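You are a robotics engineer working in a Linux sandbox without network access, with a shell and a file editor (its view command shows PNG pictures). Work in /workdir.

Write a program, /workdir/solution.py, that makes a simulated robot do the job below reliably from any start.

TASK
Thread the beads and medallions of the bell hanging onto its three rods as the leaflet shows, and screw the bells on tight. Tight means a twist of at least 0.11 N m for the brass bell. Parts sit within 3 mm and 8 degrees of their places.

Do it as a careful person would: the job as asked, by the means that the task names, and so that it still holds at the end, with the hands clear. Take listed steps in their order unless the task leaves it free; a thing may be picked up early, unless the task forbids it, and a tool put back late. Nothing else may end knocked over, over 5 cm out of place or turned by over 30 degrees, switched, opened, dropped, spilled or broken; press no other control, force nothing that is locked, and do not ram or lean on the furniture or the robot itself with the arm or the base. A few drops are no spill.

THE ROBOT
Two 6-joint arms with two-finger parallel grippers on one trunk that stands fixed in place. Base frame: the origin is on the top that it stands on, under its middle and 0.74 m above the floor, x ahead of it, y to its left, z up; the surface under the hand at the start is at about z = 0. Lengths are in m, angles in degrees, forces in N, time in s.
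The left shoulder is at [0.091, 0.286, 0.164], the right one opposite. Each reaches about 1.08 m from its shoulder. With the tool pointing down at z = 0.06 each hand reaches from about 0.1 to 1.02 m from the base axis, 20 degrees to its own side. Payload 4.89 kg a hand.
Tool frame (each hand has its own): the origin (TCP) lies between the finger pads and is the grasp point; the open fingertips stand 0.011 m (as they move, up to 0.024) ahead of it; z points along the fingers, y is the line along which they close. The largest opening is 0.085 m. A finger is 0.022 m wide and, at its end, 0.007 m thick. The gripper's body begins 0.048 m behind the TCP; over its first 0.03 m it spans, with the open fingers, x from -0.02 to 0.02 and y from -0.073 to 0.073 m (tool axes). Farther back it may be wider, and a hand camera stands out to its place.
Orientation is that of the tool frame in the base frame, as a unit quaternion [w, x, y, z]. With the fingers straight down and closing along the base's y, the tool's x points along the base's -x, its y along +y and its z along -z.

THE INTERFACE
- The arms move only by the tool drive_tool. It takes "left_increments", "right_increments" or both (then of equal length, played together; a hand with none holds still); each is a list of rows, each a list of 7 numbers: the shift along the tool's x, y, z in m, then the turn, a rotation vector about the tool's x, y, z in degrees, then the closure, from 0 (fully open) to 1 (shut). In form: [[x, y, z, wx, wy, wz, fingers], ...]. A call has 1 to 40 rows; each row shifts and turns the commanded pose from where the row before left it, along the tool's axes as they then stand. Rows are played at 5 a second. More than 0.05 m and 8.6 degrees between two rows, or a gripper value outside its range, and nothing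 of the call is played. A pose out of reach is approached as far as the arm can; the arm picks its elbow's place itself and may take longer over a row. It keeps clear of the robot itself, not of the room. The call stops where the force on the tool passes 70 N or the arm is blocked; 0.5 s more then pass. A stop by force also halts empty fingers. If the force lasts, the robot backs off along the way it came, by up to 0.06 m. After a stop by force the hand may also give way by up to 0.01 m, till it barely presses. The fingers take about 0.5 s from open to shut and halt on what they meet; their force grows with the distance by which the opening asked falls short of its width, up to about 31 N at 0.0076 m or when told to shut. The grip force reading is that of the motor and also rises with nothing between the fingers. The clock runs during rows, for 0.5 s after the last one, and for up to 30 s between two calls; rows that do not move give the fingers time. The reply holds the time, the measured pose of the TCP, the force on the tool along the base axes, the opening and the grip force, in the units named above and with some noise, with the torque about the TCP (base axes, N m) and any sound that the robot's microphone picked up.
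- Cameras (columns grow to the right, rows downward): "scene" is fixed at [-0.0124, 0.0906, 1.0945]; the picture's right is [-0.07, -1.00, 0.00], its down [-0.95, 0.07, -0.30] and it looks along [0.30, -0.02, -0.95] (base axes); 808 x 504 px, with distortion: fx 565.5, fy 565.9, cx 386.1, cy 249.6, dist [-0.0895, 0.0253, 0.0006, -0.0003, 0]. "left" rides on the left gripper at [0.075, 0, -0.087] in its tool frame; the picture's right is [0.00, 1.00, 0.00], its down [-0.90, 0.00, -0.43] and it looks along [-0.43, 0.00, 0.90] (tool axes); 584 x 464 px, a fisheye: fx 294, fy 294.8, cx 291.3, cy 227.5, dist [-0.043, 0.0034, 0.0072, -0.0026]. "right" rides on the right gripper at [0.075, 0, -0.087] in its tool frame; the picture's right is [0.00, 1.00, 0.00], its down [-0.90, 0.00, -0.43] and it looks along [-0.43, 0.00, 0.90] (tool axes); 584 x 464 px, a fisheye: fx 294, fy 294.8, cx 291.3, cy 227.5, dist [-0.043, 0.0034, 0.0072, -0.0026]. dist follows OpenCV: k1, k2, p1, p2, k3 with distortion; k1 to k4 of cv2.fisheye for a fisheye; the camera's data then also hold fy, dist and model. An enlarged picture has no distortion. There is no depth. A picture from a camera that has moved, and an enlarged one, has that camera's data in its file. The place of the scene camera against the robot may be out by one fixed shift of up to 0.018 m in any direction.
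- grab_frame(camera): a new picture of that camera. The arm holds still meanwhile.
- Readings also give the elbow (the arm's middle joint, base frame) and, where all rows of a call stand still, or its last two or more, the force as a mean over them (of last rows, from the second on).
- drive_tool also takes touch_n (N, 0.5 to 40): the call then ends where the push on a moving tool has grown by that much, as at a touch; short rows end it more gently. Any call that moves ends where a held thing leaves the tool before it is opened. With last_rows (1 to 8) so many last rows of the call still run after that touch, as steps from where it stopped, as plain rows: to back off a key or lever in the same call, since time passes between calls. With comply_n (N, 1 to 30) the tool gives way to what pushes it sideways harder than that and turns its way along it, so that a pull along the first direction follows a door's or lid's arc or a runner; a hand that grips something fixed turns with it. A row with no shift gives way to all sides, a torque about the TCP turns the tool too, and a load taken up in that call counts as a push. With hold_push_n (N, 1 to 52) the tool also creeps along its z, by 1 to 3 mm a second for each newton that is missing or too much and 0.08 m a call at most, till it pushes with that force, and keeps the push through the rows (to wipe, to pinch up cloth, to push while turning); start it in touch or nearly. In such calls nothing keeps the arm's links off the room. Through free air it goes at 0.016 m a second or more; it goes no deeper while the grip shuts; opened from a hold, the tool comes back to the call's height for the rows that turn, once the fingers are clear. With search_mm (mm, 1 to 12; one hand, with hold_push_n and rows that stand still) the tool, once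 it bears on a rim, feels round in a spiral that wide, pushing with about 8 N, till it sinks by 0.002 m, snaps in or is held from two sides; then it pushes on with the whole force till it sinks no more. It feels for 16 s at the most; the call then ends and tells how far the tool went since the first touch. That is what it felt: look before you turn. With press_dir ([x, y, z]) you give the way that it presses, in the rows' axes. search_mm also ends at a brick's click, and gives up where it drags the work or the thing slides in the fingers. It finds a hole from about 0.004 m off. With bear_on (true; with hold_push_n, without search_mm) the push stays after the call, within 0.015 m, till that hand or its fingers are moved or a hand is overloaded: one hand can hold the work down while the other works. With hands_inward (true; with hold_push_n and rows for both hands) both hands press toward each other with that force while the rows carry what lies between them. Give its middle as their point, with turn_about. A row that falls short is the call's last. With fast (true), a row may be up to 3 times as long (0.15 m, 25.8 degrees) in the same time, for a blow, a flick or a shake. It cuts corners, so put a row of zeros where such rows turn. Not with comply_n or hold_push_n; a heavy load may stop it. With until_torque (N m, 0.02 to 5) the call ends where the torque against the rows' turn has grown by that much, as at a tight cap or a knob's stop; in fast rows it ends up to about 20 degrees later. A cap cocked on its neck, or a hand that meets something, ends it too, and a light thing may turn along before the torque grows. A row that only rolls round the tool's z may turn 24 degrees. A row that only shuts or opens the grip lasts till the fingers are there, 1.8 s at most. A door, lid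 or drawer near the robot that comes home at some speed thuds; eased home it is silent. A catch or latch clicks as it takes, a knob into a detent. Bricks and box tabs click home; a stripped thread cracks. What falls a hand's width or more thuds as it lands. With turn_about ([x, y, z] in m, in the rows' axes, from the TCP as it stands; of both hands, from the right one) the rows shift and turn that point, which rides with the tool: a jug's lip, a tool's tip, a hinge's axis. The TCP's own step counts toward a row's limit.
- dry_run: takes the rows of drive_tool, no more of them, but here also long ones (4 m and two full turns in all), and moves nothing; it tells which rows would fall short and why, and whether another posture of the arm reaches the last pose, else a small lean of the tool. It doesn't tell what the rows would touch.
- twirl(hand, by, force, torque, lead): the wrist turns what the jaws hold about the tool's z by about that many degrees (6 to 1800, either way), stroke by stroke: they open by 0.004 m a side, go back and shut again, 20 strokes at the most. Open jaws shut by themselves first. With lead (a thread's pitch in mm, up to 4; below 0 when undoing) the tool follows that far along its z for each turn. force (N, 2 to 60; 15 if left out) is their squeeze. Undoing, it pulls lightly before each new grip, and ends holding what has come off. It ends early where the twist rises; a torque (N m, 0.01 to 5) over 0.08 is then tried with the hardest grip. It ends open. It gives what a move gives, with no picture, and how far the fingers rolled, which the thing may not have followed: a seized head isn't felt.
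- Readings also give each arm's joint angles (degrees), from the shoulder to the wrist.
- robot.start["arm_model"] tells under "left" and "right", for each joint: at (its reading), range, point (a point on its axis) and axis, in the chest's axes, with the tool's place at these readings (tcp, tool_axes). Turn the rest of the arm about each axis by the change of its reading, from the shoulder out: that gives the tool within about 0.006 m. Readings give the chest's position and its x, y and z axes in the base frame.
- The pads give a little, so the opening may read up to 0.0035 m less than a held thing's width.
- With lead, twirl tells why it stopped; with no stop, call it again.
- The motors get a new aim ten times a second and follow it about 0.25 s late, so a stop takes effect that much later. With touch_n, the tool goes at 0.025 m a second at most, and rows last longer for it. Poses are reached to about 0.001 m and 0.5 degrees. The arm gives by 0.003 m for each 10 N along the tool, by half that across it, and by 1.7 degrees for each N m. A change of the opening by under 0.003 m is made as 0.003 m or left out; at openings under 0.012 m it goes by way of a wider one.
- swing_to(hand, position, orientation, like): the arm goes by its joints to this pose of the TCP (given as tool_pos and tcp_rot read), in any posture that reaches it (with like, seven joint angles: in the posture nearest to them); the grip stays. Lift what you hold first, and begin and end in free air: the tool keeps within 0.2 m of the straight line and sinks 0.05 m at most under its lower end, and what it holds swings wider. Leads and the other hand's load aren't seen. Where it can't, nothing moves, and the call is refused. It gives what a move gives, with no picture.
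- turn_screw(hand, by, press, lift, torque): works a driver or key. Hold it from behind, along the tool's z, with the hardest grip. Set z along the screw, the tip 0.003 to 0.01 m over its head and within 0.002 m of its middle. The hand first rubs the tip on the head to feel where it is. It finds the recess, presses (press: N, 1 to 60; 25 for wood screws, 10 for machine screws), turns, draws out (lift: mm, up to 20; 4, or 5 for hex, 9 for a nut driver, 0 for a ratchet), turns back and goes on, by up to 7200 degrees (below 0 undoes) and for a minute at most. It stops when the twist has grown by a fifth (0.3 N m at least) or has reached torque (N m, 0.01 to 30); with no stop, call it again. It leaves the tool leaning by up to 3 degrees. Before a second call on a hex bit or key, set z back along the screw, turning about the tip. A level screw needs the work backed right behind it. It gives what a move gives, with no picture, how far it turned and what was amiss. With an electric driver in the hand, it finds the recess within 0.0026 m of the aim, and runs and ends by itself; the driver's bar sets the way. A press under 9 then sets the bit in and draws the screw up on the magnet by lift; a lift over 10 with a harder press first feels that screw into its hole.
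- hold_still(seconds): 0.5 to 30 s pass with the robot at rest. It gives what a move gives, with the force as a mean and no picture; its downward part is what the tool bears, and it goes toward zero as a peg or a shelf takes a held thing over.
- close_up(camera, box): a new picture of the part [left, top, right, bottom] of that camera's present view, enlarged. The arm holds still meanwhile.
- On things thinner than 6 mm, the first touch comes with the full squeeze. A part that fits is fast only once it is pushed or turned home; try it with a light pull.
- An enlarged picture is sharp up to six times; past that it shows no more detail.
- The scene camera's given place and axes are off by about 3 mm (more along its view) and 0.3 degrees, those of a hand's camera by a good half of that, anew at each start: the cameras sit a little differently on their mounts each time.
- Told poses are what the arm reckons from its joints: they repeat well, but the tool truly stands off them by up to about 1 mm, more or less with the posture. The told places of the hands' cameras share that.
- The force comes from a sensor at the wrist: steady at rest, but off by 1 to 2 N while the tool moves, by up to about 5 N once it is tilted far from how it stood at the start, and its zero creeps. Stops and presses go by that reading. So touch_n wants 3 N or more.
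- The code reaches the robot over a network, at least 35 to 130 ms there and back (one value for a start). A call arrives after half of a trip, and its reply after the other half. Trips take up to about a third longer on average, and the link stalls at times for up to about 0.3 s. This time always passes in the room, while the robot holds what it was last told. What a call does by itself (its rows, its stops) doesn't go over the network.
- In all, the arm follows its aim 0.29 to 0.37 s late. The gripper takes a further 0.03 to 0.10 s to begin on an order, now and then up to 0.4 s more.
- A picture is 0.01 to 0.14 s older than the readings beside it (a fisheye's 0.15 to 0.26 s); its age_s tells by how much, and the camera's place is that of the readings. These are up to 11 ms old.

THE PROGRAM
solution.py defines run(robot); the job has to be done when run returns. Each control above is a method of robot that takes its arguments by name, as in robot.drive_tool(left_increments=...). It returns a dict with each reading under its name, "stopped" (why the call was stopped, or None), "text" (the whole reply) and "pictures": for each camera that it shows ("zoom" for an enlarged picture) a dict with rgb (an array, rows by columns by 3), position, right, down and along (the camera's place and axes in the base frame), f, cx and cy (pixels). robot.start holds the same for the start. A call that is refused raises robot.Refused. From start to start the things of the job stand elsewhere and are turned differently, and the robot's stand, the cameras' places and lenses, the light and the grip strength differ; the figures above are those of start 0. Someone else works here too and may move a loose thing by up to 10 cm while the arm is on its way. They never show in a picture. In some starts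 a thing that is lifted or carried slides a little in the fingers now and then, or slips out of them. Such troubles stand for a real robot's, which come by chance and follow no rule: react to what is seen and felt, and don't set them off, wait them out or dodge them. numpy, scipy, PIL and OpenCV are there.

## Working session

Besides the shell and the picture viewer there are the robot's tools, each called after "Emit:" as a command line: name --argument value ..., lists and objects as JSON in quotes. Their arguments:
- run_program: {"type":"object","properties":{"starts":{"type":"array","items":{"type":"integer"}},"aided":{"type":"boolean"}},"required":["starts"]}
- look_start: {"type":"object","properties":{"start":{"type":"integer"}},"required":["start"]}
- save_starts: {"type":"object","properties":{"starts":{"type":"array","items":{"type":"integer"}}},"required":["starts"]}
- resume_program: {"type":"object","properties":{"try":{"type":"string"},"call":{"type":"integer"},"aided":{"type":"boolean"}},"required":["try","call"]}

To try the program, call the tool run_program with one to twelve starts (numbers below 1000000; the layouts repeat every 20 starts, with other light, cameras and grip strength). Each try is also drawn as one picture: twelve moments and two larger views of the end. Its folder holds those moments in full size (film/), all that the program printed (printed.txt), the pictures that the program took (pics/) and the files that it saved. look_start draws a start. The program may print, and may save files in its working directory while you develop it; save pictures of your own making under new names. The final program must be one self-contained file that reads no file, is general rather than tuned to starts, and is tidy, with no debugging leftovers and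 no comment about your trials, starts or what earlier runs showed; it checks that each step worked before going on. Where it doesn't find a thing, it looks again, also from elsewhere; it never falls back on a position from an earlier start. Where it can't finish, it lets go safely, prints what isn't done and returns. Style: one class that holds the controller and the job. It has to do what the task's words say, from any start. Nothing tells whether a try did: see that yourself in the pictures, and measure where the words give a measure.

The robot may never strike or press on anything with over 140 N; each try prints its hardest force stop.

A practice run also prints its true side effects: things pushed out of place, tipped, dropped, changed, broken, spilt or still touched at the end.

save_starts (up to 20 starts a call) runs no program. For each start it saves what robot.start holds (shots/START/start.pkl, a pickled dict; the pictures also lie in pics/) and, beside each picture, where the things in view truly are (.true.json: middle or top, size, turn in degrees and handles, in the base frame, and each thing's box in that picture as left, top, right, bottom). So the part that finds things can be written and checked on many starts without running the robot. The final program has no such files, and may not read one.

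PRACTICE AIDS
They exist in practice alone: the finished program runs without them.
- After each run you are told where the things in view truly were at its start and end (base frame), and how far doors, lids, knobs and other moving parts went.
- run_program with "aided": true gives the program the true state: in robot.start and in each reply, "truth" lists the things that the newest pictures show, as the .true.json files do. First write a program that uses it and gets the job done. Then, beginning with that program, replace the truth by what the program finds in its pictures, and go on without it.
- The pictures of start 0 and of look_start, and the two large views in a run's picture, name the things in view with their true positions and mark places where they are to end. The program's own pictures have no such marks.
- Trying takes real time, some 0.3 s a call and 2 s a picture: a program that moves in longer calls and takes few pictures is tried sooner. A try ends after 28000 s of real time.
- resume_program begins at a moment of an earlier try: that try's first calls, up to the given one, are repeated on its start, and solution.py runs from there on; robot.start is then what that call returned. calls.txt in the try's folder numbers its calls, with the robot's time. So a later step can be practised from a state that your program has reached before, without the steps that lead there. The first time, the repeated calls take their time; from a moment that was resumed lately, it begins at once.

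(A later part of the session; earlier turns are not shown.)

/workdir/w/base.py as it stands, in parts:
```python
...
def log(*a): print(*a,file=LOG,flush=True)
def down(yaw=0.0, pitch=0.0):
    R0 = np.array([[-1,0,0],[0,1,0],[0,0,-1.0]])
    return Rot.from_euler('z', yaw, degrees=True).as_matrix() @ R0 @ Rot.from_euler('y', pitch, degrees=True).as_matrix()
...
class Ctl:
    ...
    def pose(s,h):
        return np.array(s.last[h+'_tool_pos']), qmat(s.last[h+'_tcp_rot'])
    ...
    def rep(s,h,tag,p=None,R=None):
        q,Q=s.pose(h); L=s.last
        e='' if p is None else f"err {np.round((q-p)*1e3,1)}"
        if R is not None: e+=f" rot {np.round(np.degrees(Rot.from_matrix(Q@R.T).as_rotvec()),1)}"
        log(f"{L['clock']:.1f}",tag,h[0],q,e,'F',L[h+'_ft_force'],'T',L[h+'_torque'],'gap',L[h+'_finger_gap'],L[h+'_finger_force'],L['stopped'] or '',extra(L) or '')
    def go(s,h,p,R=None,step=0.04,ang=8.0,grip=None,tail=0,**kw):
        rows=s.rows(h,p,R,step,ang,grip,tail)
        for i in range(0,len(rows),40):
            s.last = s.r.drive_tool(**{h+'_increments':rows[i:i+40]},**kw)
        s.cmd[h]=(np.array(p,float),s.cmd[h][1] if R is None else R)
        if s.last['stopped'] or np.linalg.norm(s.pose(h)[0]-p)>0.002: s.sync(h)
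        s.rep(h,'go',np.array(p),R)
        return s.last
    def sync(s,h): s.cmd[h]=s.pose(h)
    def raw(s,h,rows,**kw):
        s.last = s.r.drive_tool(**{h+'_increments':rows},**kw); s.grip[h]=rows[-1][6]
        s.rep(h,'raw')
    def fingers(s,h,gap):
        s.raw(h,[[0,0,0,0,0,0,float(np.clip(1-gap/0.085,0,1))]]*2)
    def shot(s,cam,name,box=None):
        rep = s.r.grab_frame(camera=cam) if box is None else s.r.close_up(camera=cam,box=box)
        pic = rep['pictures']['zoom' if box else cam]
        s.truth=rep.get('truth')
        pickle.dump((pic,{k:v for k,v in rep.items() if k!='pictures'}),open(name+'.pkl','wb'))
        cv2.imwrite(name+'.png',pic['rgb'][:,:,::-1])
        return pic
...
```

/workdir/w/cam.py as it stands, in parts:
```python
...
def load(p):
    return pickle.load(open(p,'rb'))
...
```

View /workdir/w/a.png

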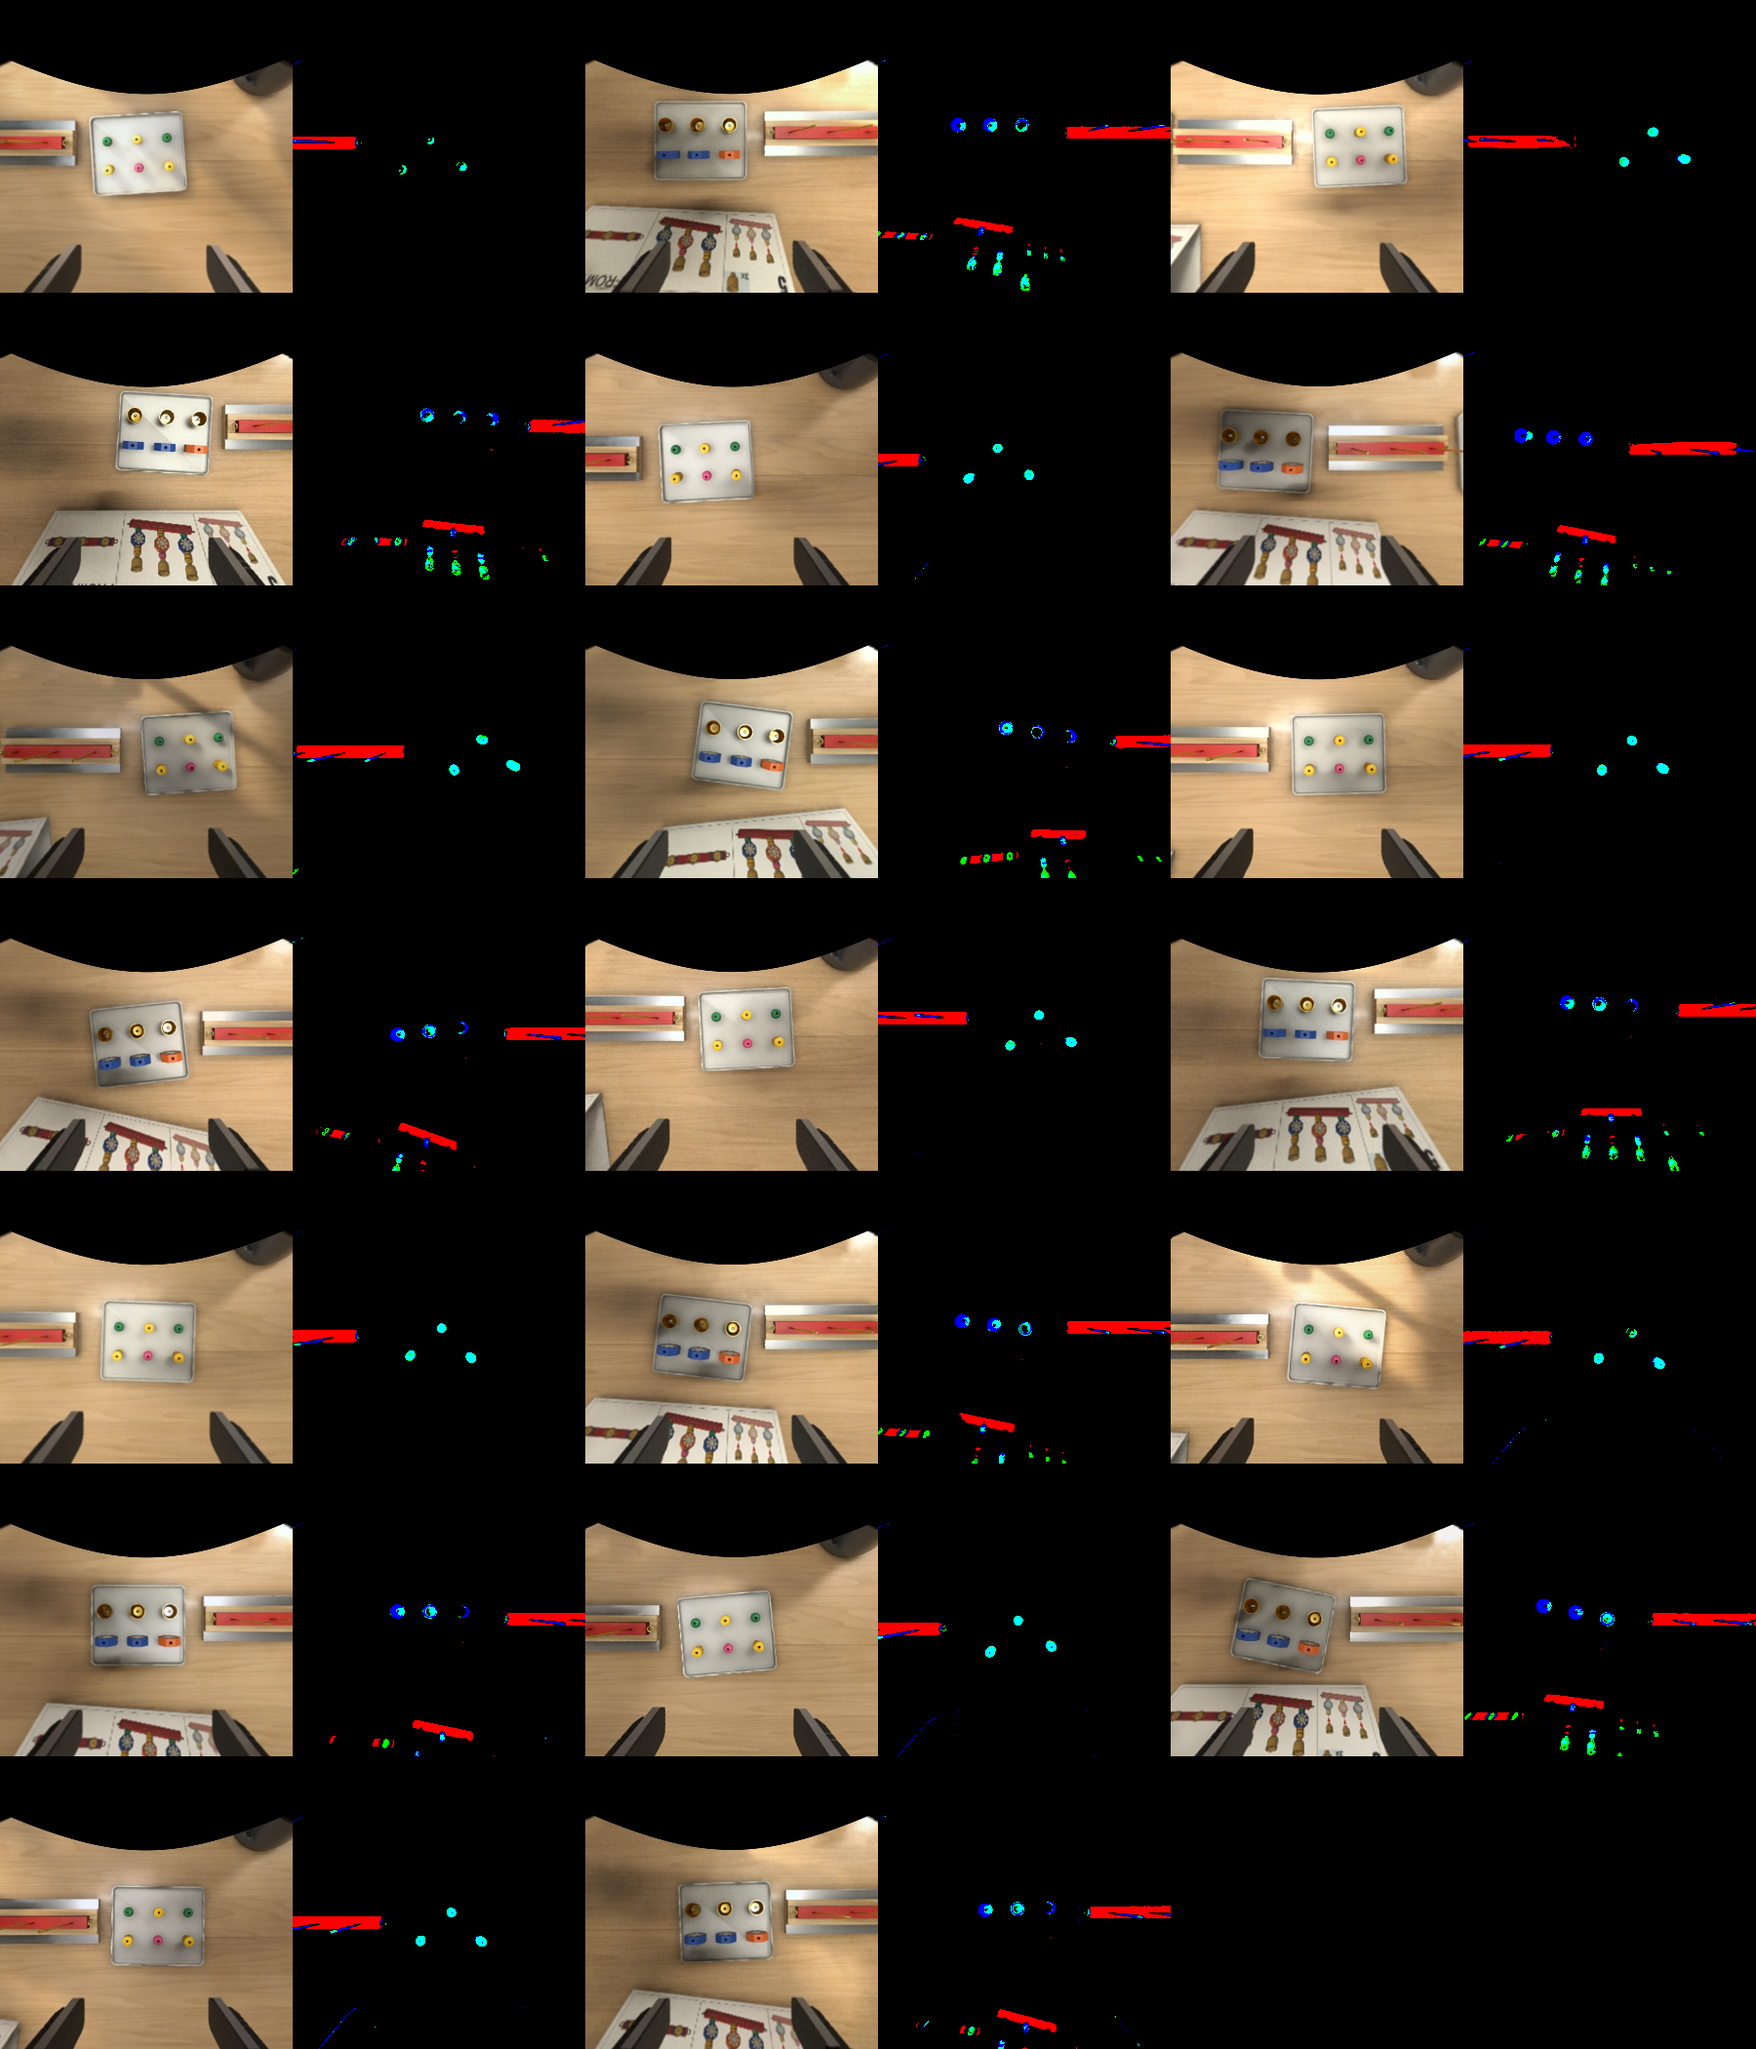

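```bash
cd /workdir && python3 - <<'E'
import json,glob,pickle,numpy as np
for s in range(20):
    T={}
    for f in glob.glob(f'shots/{s}/pics/*.true.json'):
        d=json.load(open(f)); d=d if isinstance(d,list) else d.get('things',d)
        for t in d: T[t['name']]=t
    print(s,*[(k.split()[0]+'_'+k.split()[-1],T[k]['centre'][:2],T[k]['yaw']) for k in ('hanger bar','bead tray','bell tray','bell hanging leaflet') if k in T])
st=pickle.load(open('shots/0/start.pkl','rb')); print(st['arm_model'])
E
grep -h -i "robot itself\|keeps clear\|short" runs/00*/log.txt runs/010*/log.txt runs/010*/events.txt | cut -c1-420 | head
```

```text
0 ('hanger_bar', [0.295, -0.08], -90.0) ('bead_tray', [0.316, 0.204], -90.0) ('bell_leaflet', [0.55, -0.34], -91.0)
1 ('bead_tray', [0.302, 0.094], -87.0)
2 ('hanger_bar', [0.245, -0.08], -90.0) ('bell_leaflet', [0.535, -0.346], -83.0)
3 ('hanger_bar', [0.245, -0.13], -90.0) ('bell_tray', [0.26, -0.4], -90.0) ('bell_leaflet', [0.515, -0.445], -93.0)
4 ('bell_leaflet', [0.569, -0.444], -94.0)
5 ('hanger_bar', [0.295, -0.08], -90.0) ('bead_tray', [0.316, 0.198], -95.0) ('bell_leaflet', [0.598, -0.356], -94.0)
6 ('hanger_bar', [0.245, -0.03], -90.0) ('bead_tray', [0.253, 0.248], -87.0) ('bell_leaflet', [0.532, -0.325], -90.0)
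7 ('hanger_bar', [0.295, -0.13], -90.0) ('bell_tray', [0.31, -0.405], -102.0) ('bell_leaflet', [0.542, -0.429], -90.0)
8 ('hanger_bar', [0.295, -0.08], -90.0) ('bead_tray', [0.315, 0.178], -83.0) ('bell_leaflet', [0.582, -0.303], -91.0)
9 ('hanger_bar', [0.295, -0.08], -90.0) ('bell_tray', [0.317, -0.342], -88.0) ('bell_leaflet', [0.595, -0.36], -97.0)
10 ('bead_tray', [0.302, 0.251], -86.0) ('bell_tray', [0.305, -0.307], -98.0) ('bell_leaflet', [0.566, -0.272], -84.0)
11 ('hanger_bar', [0.295, -0.08], -90.0) ('bead_tray', [0.305, 0.201], -89.0) ('bell_leaflet', [0.578, -0.396], -102.0)
12 ('hanger_bar', [0.295, -0.08], -90.0) ('bead_tray', [0.308, 0.204], -92.0) ('bell_leaflet', [0.58, -0.311], -100.0)
13 ('hanger_bar', [0.295, -0.08], -90.0) ('bell_leaflet', [0.582, -0.315], -88.0)
14 ('hanger_bar', [0.295, -0.08], -90.0) ('bell_tray', [0.31, -0.344], -87.0) ('bell_leaflet', [0.553, -0.41], -94.0)
15 ('hanger_bar', [0.295, -0.08], -90.0) ('bell_tray', [0.313, -0.36], -94.0) ('bell_leaflet', [0.545, -0.366], -87.0)
16 ('hanger_bar', [0.245, -0.08], -90.0) ('bell_leaflet', [0.519, -0.355], -81.0)
17 ('hanger_bar', [0.295, -0.08], -90.0) ('bead_tray', [0.309, 0.183], -84.0) ('bell_leaflet', [0.57, -0.403], -84.0)
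18 ('hanger_bar', [0.295, -0.08], -90.0) ('bell_tray', [0.31, -0.35], -90.0) ('bell_leaflet', [0.558, -0.309], -77.0)
19 ('hanger_bar', [0.295, -0.03], -90.0) ('bell_leaflet', [0.575, -0.291], -82.0)
{'left': {'at': [-13.11, 1.8, 0.0, 96.71, 98.49, 90.0, -13.12], 'range': [[-170.0, 170.0], [-95.0, 112.0], [0.0, 0.0], [2.0, 164.0], [-66.0, 273.0], [-170.0, 170.0], [-175.0, 175.0]], 'point': [[0.06, 0.42, 0.0], [0.0913, 0.2856, 0.0], [0.0913, 0.2856, 0.0], [0.0746, 0.4162, 0.4248], [0.4521, 0.5041, 0.3669], [0.4809, 0.3805, 0.3669], [0.5783, 0.4031, 0.2668]], 'axis': [[0.0, 0.0, -1.0], [-0.2268, 0.9739, 0.0], [0.0, 0.0, 0.0], [-0.2268, 0.9739, 0.0], [0.2268, -0.9739, 0.0], [0.9739, 0.2268, -0.0002], [0.0002, 0.0, 1.0]], 'slides': [False, False, False, False, False, False, False], 'tcp': [0.5783, 0.4031, 0.1248], 'tool_axes': [[-1.0, 0.0001, 0.0002], [0.0001, 1.0, 0.0], [-0.0002, 0.0, -1.0]]}, 'right': {'at': [23.52, 0.95, 0.0, 87.09, 88.1, 90.08, 23.66], 'range': [[-170.0, 170.0], [-95.0, 112.0], [0.0, 0.0], [2.0, 164.0], [-66.0, 273.0], [-170.0, 170.0], [-175.0, 175.0]], 'point': [[0.06, -0.42, 0.0], [0.0049, -0.2935, 0.0], [0.0049, -0.2935, 0.0], [0.0636, -0.4108, 0.425], [0.4229, -0.2544, 0.4384], [0.3722, -0.138, 0.4384], [0.464, -0.0981, 0.3386]], 'axis': [[0.0, 0.0, 1.0], [-0.3991, 0.9169, 0.0], [0.0, 0.0, 0.0], [-0.3991, 0.9169, 0.0], [0.3991, -0.9169, 0.0], [-0.9169, -0.3991, -0.0012], [0.0017, -0.0008, -1.0]], 'slides': [False, False, False, False, False, False, False], 'tcp': [0.4643, -0.0983, 0.1965], 'tool_axes': [[-1.0, 0.0024, -0.0017], [0.0024, 1.0, -0.0008], [0.0017, -0.0008, -1.0]]}}
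0 [0.229, -0.334, 0.03] right hand would fall short: row 1 (row 1: the arm would meet the robot's body; short by 0.082 m and 0.0 degrees; no clear posture reaches the last pose from here; it does with the tool turned by [-11.0, 11.0, 0.0] degrees about the base axes)
0 [0.229, -0.4, 0.03] right hand would fall short: row 1 (row 1: the arm would meet the robot's body; short by 0.103 m and 0.0 degrees; no clear posture reaches the last pose from here; it does with the tool turned by [0.0, 15.0, 0.0] degrees about the base axes)
0 [0.229, -0.466, 0.03] right hand would fall short: row 1 (row 1: the arm would meet the robot's body; short by 0.104 m and 0.0 degrees; no clear posture reaches the last pose from here; it does with the tool turned by [0.0, 15.0, 0.0] degrees about the base axes)
0 [0.29, -0.466, 0.03] right hand would fall short: row 1 (row 1: the arm would meet the robot's body; short by 0.019 m and 0.0 degrees; no clear posture reaches the last pose from here; it does with the tool turned by [-11.0, 11.0, 0.0] degrees about the base axes)
0 [0.229, -0.4, 0.2] right hand would fall short: row 1 (row 1: the arm would meet the robot's body; short by 0.015 m and 0.0 degrees; no clear posture reaches the last pose from here; it does with the tool turned by [-15.0, 0.0, 0.0] degrees about the base axes)
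90 [0.229, -0.334, 0.03] right hand would fall short: row 2 (row 2: the arm would meet the robot's body; short by 0.06 m and 23.0 degrees; no clear posture reaches the last pose from here; it does with the tool turned by [-11.0, -11.0, 0.0] degrees about the base axes)
90 [0.229, -0.4, 0.03] right hand would fall short: row 2 (row 2: the arm would meet the robot's body; short by 0.113 m and 40.0 degrees; no clear posture reaches the last pose from here; it does with the tool turned by [0.0, 15.0, 0.0] degrees about the base axes)
90 [0.229, -0.466, 0.03] right hand would fall short: row 1, 2 (row 1: the arm would meet the robot's body; short by 0.004 m and 1.0 degrees; no clear posture reaches the last pose from here; it does with the tool turned by [0.0, 15.0, 0.0] degrees about the base axes)
90 [0.29, -0.466, 0.03] right hand would fall short: row 2 (row 2: the arm would meet the robot's body; short by 0.019 m and 6.0 degrees; no clear posture reaches the last pose from here; it does with the tool turned by [-11.0, -11.0, 0.0] degrees about the base axes)
90 [0.229, -0.4, 0.2] right hand would fall short: row 2 (row 2: the arm would meet the robot's body; short by 0.026 m and 18.0 degrees; no clear posture reaches the last pose from here; it does with the tool turned by [-15.0, 0.0, 0.0] degrees about the base axes)
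```

```bash
cd /workdir && grep -i "reach\|meet" runs/010*/log.txt runs/009*/log.txt | cut -c1-480 | head -12; python3 - <<'E'
import pickle,glob
for f in sorted(glob.glob('/workdir/runs/0*/survey_l.pkl')):
    print(f,[t['centre'] for t in pickle.load(open(f,'rb'))[1]['truth'] if t['name']=='hanger bar'])
E
grep -n "p03_green\|p09_yellow" -B0 runs/010_start1/calls.txt | head; sed -n 1,12p runs/010_start1/calls.txt; cat runs/010_start1/events.txt | cut -c1-220 | head -50
```

```text
runs/010_start1/log.txt:94.8 go l [ 0.2964 -0.2597  0.1013] err [0.1 0.2 9.3] rot [0.2 0.2 0. ] F [-0.1, -0.3, 0.2] T [0.04, -0.02, 0.04] gap 0.0224 31.8  ['left hand out of reach, approached as far as the arm can: row 15 (row 15: the arm would meet the other arm; short by 0.005 m and 0.0 degrees)']
/workdir/runs/009_start3/survey_l.pkl [[0.245, -0.13, 0.076]]
/workdir/runs/009_start6/survey_l.pkl [[0.245, -0.03, 0.076]]
/workdir/runs/010_start1/survey_l.pkl [[0.295, -0.18, 0.076]]
/workdir/runs/010_start10/survey_l.pkl [[0.295, -0.03, 0.076]]
/workdir/runs/010_start11/survey_l.pkl [[0.295, -0.08, 0.076]]
/workdir/runs/010_start2/survey_l.pkl [[0.245, -0.08, 0.076]]
/workdir/runs/010_start4/survey_l.pkl [[0.295, -0.13, 0.076]]
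/workdir/runs/010_start5/survey_l.pkl [[0.295, -0.08, 0.076]]
/workdir/runs/010_start7/survey_l.pkl [[0.295, -0.13, 0.076]]
/workdir/runs/010_start9/survey_l.pkl [[0.295, -0.08, 0.076]]
1 1.3 s drive_tool
2 4.0 s drive_tool
3 5.3 s drive_tool
4 7.4 s drive_tool
5 8.9 s drive_tool
6 9.0 s grab_frame
7 11.5 s drive_tool
8 11.6 s grab_frame
9 14.2 s drive_tool
10 14.3 s grab_frame
11 14.3 s close_up
12 14.4 s close_up
1 green [0.268 0.158 0.015] yaw 0 lean 0 gap 0.0224 J [27.9, -3.8, 0.0, 147.0, 143.3, 90.0, 27.9]
   foot 0.0639 F [-0.2, -0.2, 0.0] 
   -> [([0.295, -0.101, 0.049], -83.0, 0)] []
2 yellow [0.33  0.162 0.018] yaw 0 lean 0 gap 0.0224 J [22.7, 1.6, 0.0, 141.2, 142.7, 90.0, 22.7]
   foot 0.0627 F [-0.8, -0.2, 0.1] 
   -> [([0.295, -0.18, 0.052], -85.0, 0)] []
3 green [0.275 0.027 0.015] yaw 0 lean 0 gap 0.0224 J [43.8, 11.2, 0.0, 130.1, 141.2, 90.0, 43.8]
   foot 0.0731 F [-0.1, -0.3, 0.2] 
   -> [([0.296, -0.26, 0.049], -82.0, 0)] []
4 blue [ 0.334 -0.449  0.027] yaw 87 lean 0 gap 0.0159 J [-34.9, -19.4, 0.0, 153.2, 133.9, 90.0, -122.0]
   foot 0.059 F [-1.0, -0.4, 6.8] 
   -> [([0.295, -0.1, 0.081], -90.0, 0)] []
5 orange [ 0.337 -0.383  0.027] yaw 87 lean 0 gap 0.0159 J [-21.3, -18.6, 0.0, 152.8, 134.2, 89.9, -108.1]
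   foot 0.0647 F [0.0, -0.2, 3.6] 
   -> [([0.295, -0.181, 0.087], -90.0, 0)] []
6 blue [ 0.33  -0.515  0.027] yaw 87 lean 0 gap 0.0159 J [-47.2, -16.9, 0.0, 152.0, 135.2, 90.1, -134.4]
   foot 0.0591 F [-1.1, -0.7, 5.6] 
   -> [([0.295, -0.26, 0.081], -90.0, 0)] []
7 yellow [0.271 0.093 0.018] yaw 0 lean 0 gap 0.0224 J [37.0, 3.8, 0.0, 139.1, 143.2, 90.0, 37.0]
   foot 0.1028 F [-0.4, -0.3, 1.2] 
   -> [([0.295, -0.1, 0.116], -87.0, 0)] []
8 pink [0.333 0.096 0.015] yaw 0 lean 0 gap 0.0224 J [31.5, 8.3, 0.0, 133.8, 141.9, 90.0, 31.4]
   foot 0.1086 F [0.0, 0.4, 2.0] 
   -> [([0.295, -0.18, 0.119], -87.0, 0)] []
9 yellow [0.336 0.03  0.018] yaw 0 lean 0 gap 0.0224 J [38.5, 14.3, 0.0, 125.6, 140.0, 90.0, 38.4]
   foot 0.103 F [-0.1, -0.4, 1.3] 
   -> [([0.295, -0.261, 0.116], -87.0, 0)] []
10 brass [ 0.275 -0.38   0.024] yaw 11 lean 10 gap 0.0297 J [-20.0, -23.4, 0.0, 153.9, 121.7, 95.0, -30.5]
   foot 0.1318 F [1.2, -0.1, 0.8] stopped in row 3 (right hand): the force on the tool changed by as muc
   turned F [0.7, -0.1, 0.9] [0.03, 0.16, 0.02] []
   -> [([0.295, -0.1, 0.149], 160.0, 0)] []
11 brass [ 0.272 -0.446  0.024] yaw -7 lean 10 gap 0.0305 J [-37.9, -24.8, 0.0, 154.4, 121.1, 95.3, -30.5]
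   foot 0.1316 F [0.8, -0.6, 0.6] stopped in row 3 (right hand): the force on the tool changed by as muc
   turned F [1.0, 0.3, 0.0] [0.05, 0.19, 0.04] []
   -> [([0.295, -0.18, 0.149], 178.0, 0)] []
12 brass [ 0.268 -0.512  0.024] yaw -24 lean 10 gap 0.03 J [-53.0, -21.3, 0.0, 152.8, 123.0, 95.1, -29.1]
   foot 0.1323 F [1.2, 1.6, 0.0] stopped in row 3 (right hand): the force on the tool changed by as muc
   turned F [-0.1, -0.6, 0.3] [0.11, 0.38, 0.05] []
   -> [([0.296, -0.26, 0.149], -166.0, 0)] []
done 295.1
```

```bash
cd /workdir && cp solution.py w/explore2.py && cat w/base.py > solution.py && cat >> solution.py <<'E'
def run(robot):
    c=Ctl(robot)
    for h,P in (('left',[0.38,0.46,0.40]),('right',[0.38,-0.46,0.40])):
        p=c.pose(h)[0]; c.go(h,[p[0],p[1],0.40],down(0)); c.go(h,P,down(0))
    def test(h,pts):
        out=[]
        for p,yaw in pts:
            R=down(yaw)
            rows=c.rows(h,[p[0],p[1],0.25],R,step=0.5,ang=100)+[[0,0,0.25-p[2],0,0,0,0]]
            t=robot.dry_run(**{h+'_increments':rows})['text']
            out.append('ok' if 'short' not in t else t[t.find('row '):][:95])
        return out
    for P in ([0.38,-0.46,0.40],[0.40,-0.40,0.40],[0.42,-0.40,0.50],[0.42,-0.34,0.50],[0.50,-0.40,0.45],[0.38,-0.52,0.40],[0.45,-0.30,0.62]):
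        c.go('right',P,down(0))
        log(P,c.last['right_joint angles'])
        for o in test('left',[((0.295,-0.26,0.09),0),((0.245,-0.21,0.09),0),((0.245,-0.26,0.09),0),((0.295,-0.26,0.09),40),((0.295,-0.18,0.2),50),((0.295,-0.18,0.2),-50),((0.33,-0.33,0.04),0)]): log('    ',o)
    c.go('right',[0.38,-0.46,0.40],down(0))
E
grep -n "" runs/010_start1/calls.txt | sed -n '175,215p'; grep -n "raw r" runs/010_start1/log.txt | tail -9 | cut -c1-120
```

```text
175:175 197.6 s close_up
176:176 198.5 s drive_tool
177:177 200.6 s drive_tool
178:178 201.9 s drive_tool
179:179 203.2 s drive_tool
180:180 203.3 s close_up
181:181 203.3 s dry_run
182:182 205.4 s drive_tool
183:183 206.9 s drive_tool
184:184 207.0 s close_up
185:185 208.5 s drive_tool
186:186 210.6 s drive_tool
187:187 210.7 s close_up
188:188 212.4 s drive_tool
189:189 214.7 s drive_tool
190:190 215.6 s drive_tool
191:191 215.7 s close_up
192:192 215.7 s close_up
193:193 216.7 s drive_tool
194:194 218.9 s drive_tool
195:195 220.3 s drive_tool
196:196 221.6 s drive_tool
197:197 221.6 s close_up
198:198 226.1 s drive_tool
199:199 226.2 s dry_run
200:200 226.2 s dry_run
201:201 228.1 s drive_tool
202:202 229.7 s drive_tool
203:203 229.8 s close_up
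204:204 231.3 s drive_tool
205:205 233.8 s drive_tool
206:206 233.9 s close_up
207:207 235.6 s drive_tool
208:208 237.7 s drive_tool
209:209 238.6 s drive_tool
210:210 238.7 s close_up
211:211 238.8 s close_up
212:212 239.7 s drive_tool
213:213 241.0 s drive_tool
214:214 244.2 s drive_tool
215:215 245.5 s drive_tool
148:233.8 raw r [ 0.2787 -0.3794  0.0462]  F [1.0, 0.2, 0.0] T [-0.05, 0.15, 0.02] gap 0.0297 30.5  
156:244.2 raw r [ 0.2949 -0.1027  0.1717]  F [0.7, -0.1, 0.9] T [0.03, 0.16, 0.02] gap 0.0297 30.7  
158:245.5 raw r [ 0.2949 -0.1027  0.1717]  F [1.1, -0.2, 0.6] T [-0.01, 0.15, 0.0] gap 0.0456 0.2  
164:254.6 raw r [ 0.2761 -0.4466  0.0466]  F [1.6, -0.5, -0.2] T [0.03, 0.25, 0.01] gap 0.0305 30.2  
172:264.9 raw r [ 0.295  -0.1846  0.1721]  F [1.0, 0.3, 0.0] T [0.05, 0.19, 0.04] gap 0.0305 30.9  
174:266.2 raw r [ 0.295  -0.1846  0.1721]  F [1.1, -0.7, 0.1] T [0.1, 0.13, 0.02] gap 0.0464 0.1  
180:275.0 raw r [ 0.2714 -0.5139  0.0469]  F [1.3, -0.7, -0.1] T [0.1, 0.17, 0.01] gap 0.03 31.5  
188:285.6 raw r [ 0.2948 -0.264   0.1726]  F [-0.1, -0.6, 0.3] T [0.11, 0.38, 0.05] gap 0.03 30.5  
190:286.9 raw r [ 0.2948 -0.2639  0.1726]  F [0.5, -0.5, 0.0] T [0.05, 0.05, 0.01] gap 0.0456 0.0  
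```

Emit:
run_program --starts '[1]' --aided true

```text
start 1: the program ran to its end; ended at 22 s after 61 calls; force stops 0; side effects: none; picture: runs/011_start1/film.png
truly, at the start (base frame, m): green round bead middle [0.268, 0.158, 0.015], turned -87.0 degrees; blue mirror medallion middle [0.334, -0.449, 0.027], turned -93.0 degrees; yellow barrel bead middle [0.33, 0.162, 0.018], turned -87.0 degrees; yellow barrel bead middle [0.271, 0.093, 0.018], turned -87.0 degrees; orange mirror medallion middle [0.337, -0.383, 0.027], turned -93.0 degrees; pink round bead middle [0.333, 0.096, 0.015], turned -87.0 degrees; green round bead middle [0.275, 0.027, 0.015], turned -87.0 degrees; blue mirror medallion middle [0.33, -0.515, 0.027], turned -93.0 degrees; yellow barrel bead middle [0.337, 0.03, 0.018], turned -87.0 degrees; brass bell middle [0.275, -0.38, 0.024], turned -93.0 degrees; brass bell middle [0.272, -0.446, 0.024], turned -93.0 degrees; brass bell middle [0.269, -0.512, 0.024], turned -93.0 degrees; bead tray middle [0.302, 0.094, 0.007], turned -87.0 degrees
truly, at the end (base frame, m): green round bead middle [0.268, 0.158, 0.015], turned -87.0 degrees; blue mirror medallion middle [0.334, -0.449, 0.027], turned -93.0 degrees; yellow barrel bead middle [0.33, 0.162, 0.018], turned -87.0 degrees; yellow barrel bead middle [0.271, 0.093, 0.018], turned -87.0 degrees; orange mirror medallion middle [0.337, -0.383, 0.027], turned -93.0 degrees; pink round bead middle [0.333, 0.096, 0.015], turned -87.0 degrees; green round bead middle [0.275, 0.027, 0.015], turned -87.0 degrees; blue mirror medallion middle [0.33, -0.515, 0.027], turned -93.0 degrees; yellow barrel bead middle [0.337, 0.03, 0.018], turned -87.0 degrees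; brass bell middle [0.275, -0.38, 0.024], turned -93.0 degrees; brass bell middle [0.272, -0.446, 0.024], turned -93.0 degrees; brass bell middle [0.269, -0.512, 0.024], turned -93.0 degrees; bell hanging leaflet middle [0.549, -0.41, 0.133], turned -94.0 degrees; bell tray middle [0.303, -0.448, 0.007], turned -93.0 degrees
```

```bash
cd /workdir && grep -v " go " runs/011_start1/log.txt | cut -c1-150
cat w/base.py > solution.py && cat >> solution.py <<'E'
def run(robot):
    c=Ctl(robot); h='right'; c.grip[h]=1.0; c.rep(h,'start')
    def truth():
        c.shot(h,'x',[232,150,352,270]); log('   ',[(t['centre'],t['yaw'],t['tilt']) for t in c.truth if t['centre'][2]>0.07 and abs(t['centre'][1]+0.1)<0.01])
    p,R=c.pose(h); tip=np.array([0.2954,-0.1001,0.149]); off=R.T@(tip-p)
    def pull():
        p,R=c.pose(h); c.sync(h)
        c.last=robot.hold_still(seconds=0.5); c.rep(h,'still')
        c.go(h,p+[0,0,0.002],R,step=0.001,tail=3); truth()
        c.go(h,p,R,step=0.001,tail=3)
    c.raw(h,[[0,0,0,*map(float,R.T@[0,0,-8.0]),1]]*12,turn_about=[*map(float,off)]); c.sync(h)
    truth(); pull()
    c.fingers(h,0.046); p,R=c.pose(h); c.go(h,p+[0,0,0.04],R)
    c.go(h,tip+[0,0,0.06],down(120*0)); c.go(h,tip+[0,0,0.06],down(130)); c.go(h,tip+[0,0,0.021],down(130)); truth()
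    for k in range(8):
        c.raw(h,[[0,0,0,0,0,0,1-g/0.085] for g in (0.036,0.031,0.027)]+[[0,0,0,0,0,0,1]])
        p0,R0=c.pose(h)
        c.raw(h,[[0,0,0.0007*20/360,0,0,20,1]]*10,until_torque=0.07)
        log(c.last['right_joint angles']); st=c.last['stopped']
        for i in range(3): c.last=robot.hold_still(seconds=0.5); c.rep(h,'still')
        p1,R1=c.pose(h); a=np.degrees(np.arctan2((R0.T@R1)[1,0],(R0.T@R1)[0,0]))%360
        log('turned',a)
        c.fingers(h,0.042); truth()
        if st: break
        n=int(np.ceil(a/23)); c.raw(h,[[0,0,0,0,0,-a/n,1-0.042/0.085]]*n)
    for i in range(3): c.last=robot.hold_still(seconds=0.5); c.rep(h,'open')
    c.raw(h,[[0,0,0,0,0,-20,1-0.042/0.085]]*2)
    c.raw(h,[[0,0,0,0,0,0,1-g/0.085] for g in (0.036,0.031,0.027)]+[[0,0,0,0,0,0,1]])
    for k in range(5):
        c.raw(h,[[0,0,0,0,0,3,1]]+[[0,0,0,0,0,0,1]]*3); log(c.last['right_joint angles'])
    c.fingers(h,0.042); truth()
E
```

```text
[0.38, -0.46, 0.4] [-31.7, -26.1, 0.0, 102.0, 75.9, 90.0, -31.7]
     row 3 (row 3: the arm would meet the other arm; short by 0.016 m and 0.0 degrees; no clear post
     row 3 (row 3: the arm would meet the other arm; short by 0.065 m and 0.0 degrees; no clear post
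     row 3 (row 3: the arm would meet the other arm; short by 0.104 m and 0.0 degrees; no clear post
     ok
     ok
     ok
     ok
[0.4, -0.4, 0.4] [-19.7, -23.4, 0.0, 100.5, 77.1, 90.2, -19.6]
     ok
     row 3 (row 3: the arm would meet the other arm; short by 0.014 m and 0.0 degrees; no clear post
     row 3 (row 3: the arm would meet the other arm; short by 0.074 m and 0.0 degrees; no clear post
     ok
     ok
     ok
     ok
[0.42, -0.4, 0.5] [-18.6, -16.3, 0.0, 80.7, 64.5, 90.0, -18.6]
     ok
     row 3 (row 3: the arm would meet the other arm; short by 0.021 m and 0.0 degrees; no clear post
     row 3 (row 3: the arm would meet the other arm; short by 0.083 m and 0.0 degrees; no clear post
     ok
     ok
     ok
     ok
[0.42, -0.34, 0.5] [-8.6, -15.1, 0.0, 79.9, 64.8, 90.2, -8.6]
     ok
     ok
     row 3 (row 3: the arm would meet the other arm; short by 0.028 m and 0.0 degrees; no clear post
     ok
     ok
     ok
     ok
[0.5, -0.4, 0.45] [-15.2, -7.7, 0.0, 81.9, 74.1, 89.9, -15.2]
     ok
     ok
     row 3 (row 3: the arm would meet the other arm; short by 0.081 m and 0.0 degrees; no clear post
     ok
     ok
     ok
     ok
[0.38, -0.52, 0.4] [-40.9, -24.3, 0.0, 100.9, 76.7, 89.8, -41.0]
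     row 3 (row 3: the arm would meet the other arm; short by 0.065 m and 0.0 degrees; no clear post
     row 3 (row 3: the arm would meet the other arm; short by 0.068 m and 0.0 degrees; no clear post
     row 3 (row 3: the arm would meet the other arm; short by 0.124 m and 0.0 degrees; no clear post
     row 3 (row 3: the arm would meet the other arm; short by 0.039 m and 0.0 degrees; no clear post
     ok
     ok
     row 3 (row 3: the arm would meet the other arm; short by 0.03 m and 0.0 degrees; no clear postu
[0.45, -0.3, 0.62] [-1.9, 0.5, 0.0, 45.4, 46.1, 90.2, -1.9]
     ok
     ok
     ok
     ok
     ok
     ok
     ok
```

Emit:
resume_program --try "runs/010_start1" --call 213 --aided true

```text
start 1: the program ran to its end; ended at 361 s after 79 calls; force stops 0; side effects: none; picture: runs/012_start1/film.png
truly, at the start (base frame, m): green round bead middle [0.268, 0.158, 0.015], turned -87.0 degrees; blue mirror medallion middle [0.334, -0.449, 0.027], turned -93.0 degrees; yellow barrel bead middle [0.33, 0.162, 0.018], turned -87.0 degrees; yellow barrel bead middle [0.271, 0.093, 0.018], turned -87.0 degrees; orange mirror medallion middle [0.337, -0.383, 0.027], turned -93.0 degrees; pink round bead middle [0.333, 0.096, 0.015], turned -87.0 degrees; green round bead middle [0.275, 0.027, 0.015], turned -87.0 degrees; blue mirror medallion middle [0.33, -0.515, 0.027], turned -93.0 degrees; yellow barrel bead middle [0.337, 0.03, 0.018], turned -87.0 degrees; brass bell middle [0.275, -0.38, 0.024], turned -93.0 degrees; brass bell middle [0.272, -0.446, 0.024], turned -93.0 degrees; brass bell middle [0.269, -0.512, 0.024], turned -93.0 degrees; bead tray middle [0.302, 0.094, 0.007], turned -87.0 degrees
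truly, at the end (base frame, m): green round bead middle [0.295, -0.101, 0.049], turned -83.0 degrees; blue mirror medallion middle [0.295, -0.1, 0.081], turned -91.0 degrees; yellow barrel bead middle [0.295, -0.18, 0.052], turned -85.0 degrees; yellow barrel bead middle [0.295, -0.1, 0.116], turned -88.0 degrees; orange mirror medallion middle [0.295, -0.181, 0.087], turned -90.0 degrees; pink round bead middle [0.295, -0.181, 0.119], turned -88.0 degrees; green round bead middle [0.295, -0.26, 0.049], turned -81.0 degrees; blue mirror medallion middle [0.295, -0.259, 0.081], turned -91.0 degrees; yellow barrel bead middle [0.295, -0.26, 0.116], turned -87.0 degrees; brass bell middle [0.295, -0.1, 0.147], turned -121.0 degrees; brass bell middle [0.272, -0.446, 0.024], turned -93.0 degrees; brass bell middle [0.268, -0.512, 0.024], turned -93.0 degrees; hanger bar middle [0.295, -0.18, 0.076], turned -90.0 degrees; bead bar holder middle [0.295, -0.18, 0.014], turned -90.0 degrees; bead tray middle [0.302, 0.095, 0.007], turned -87.0 degrees; bell tray middle [0.303, -0.447, 0.007], turned -93.0 degrees
```

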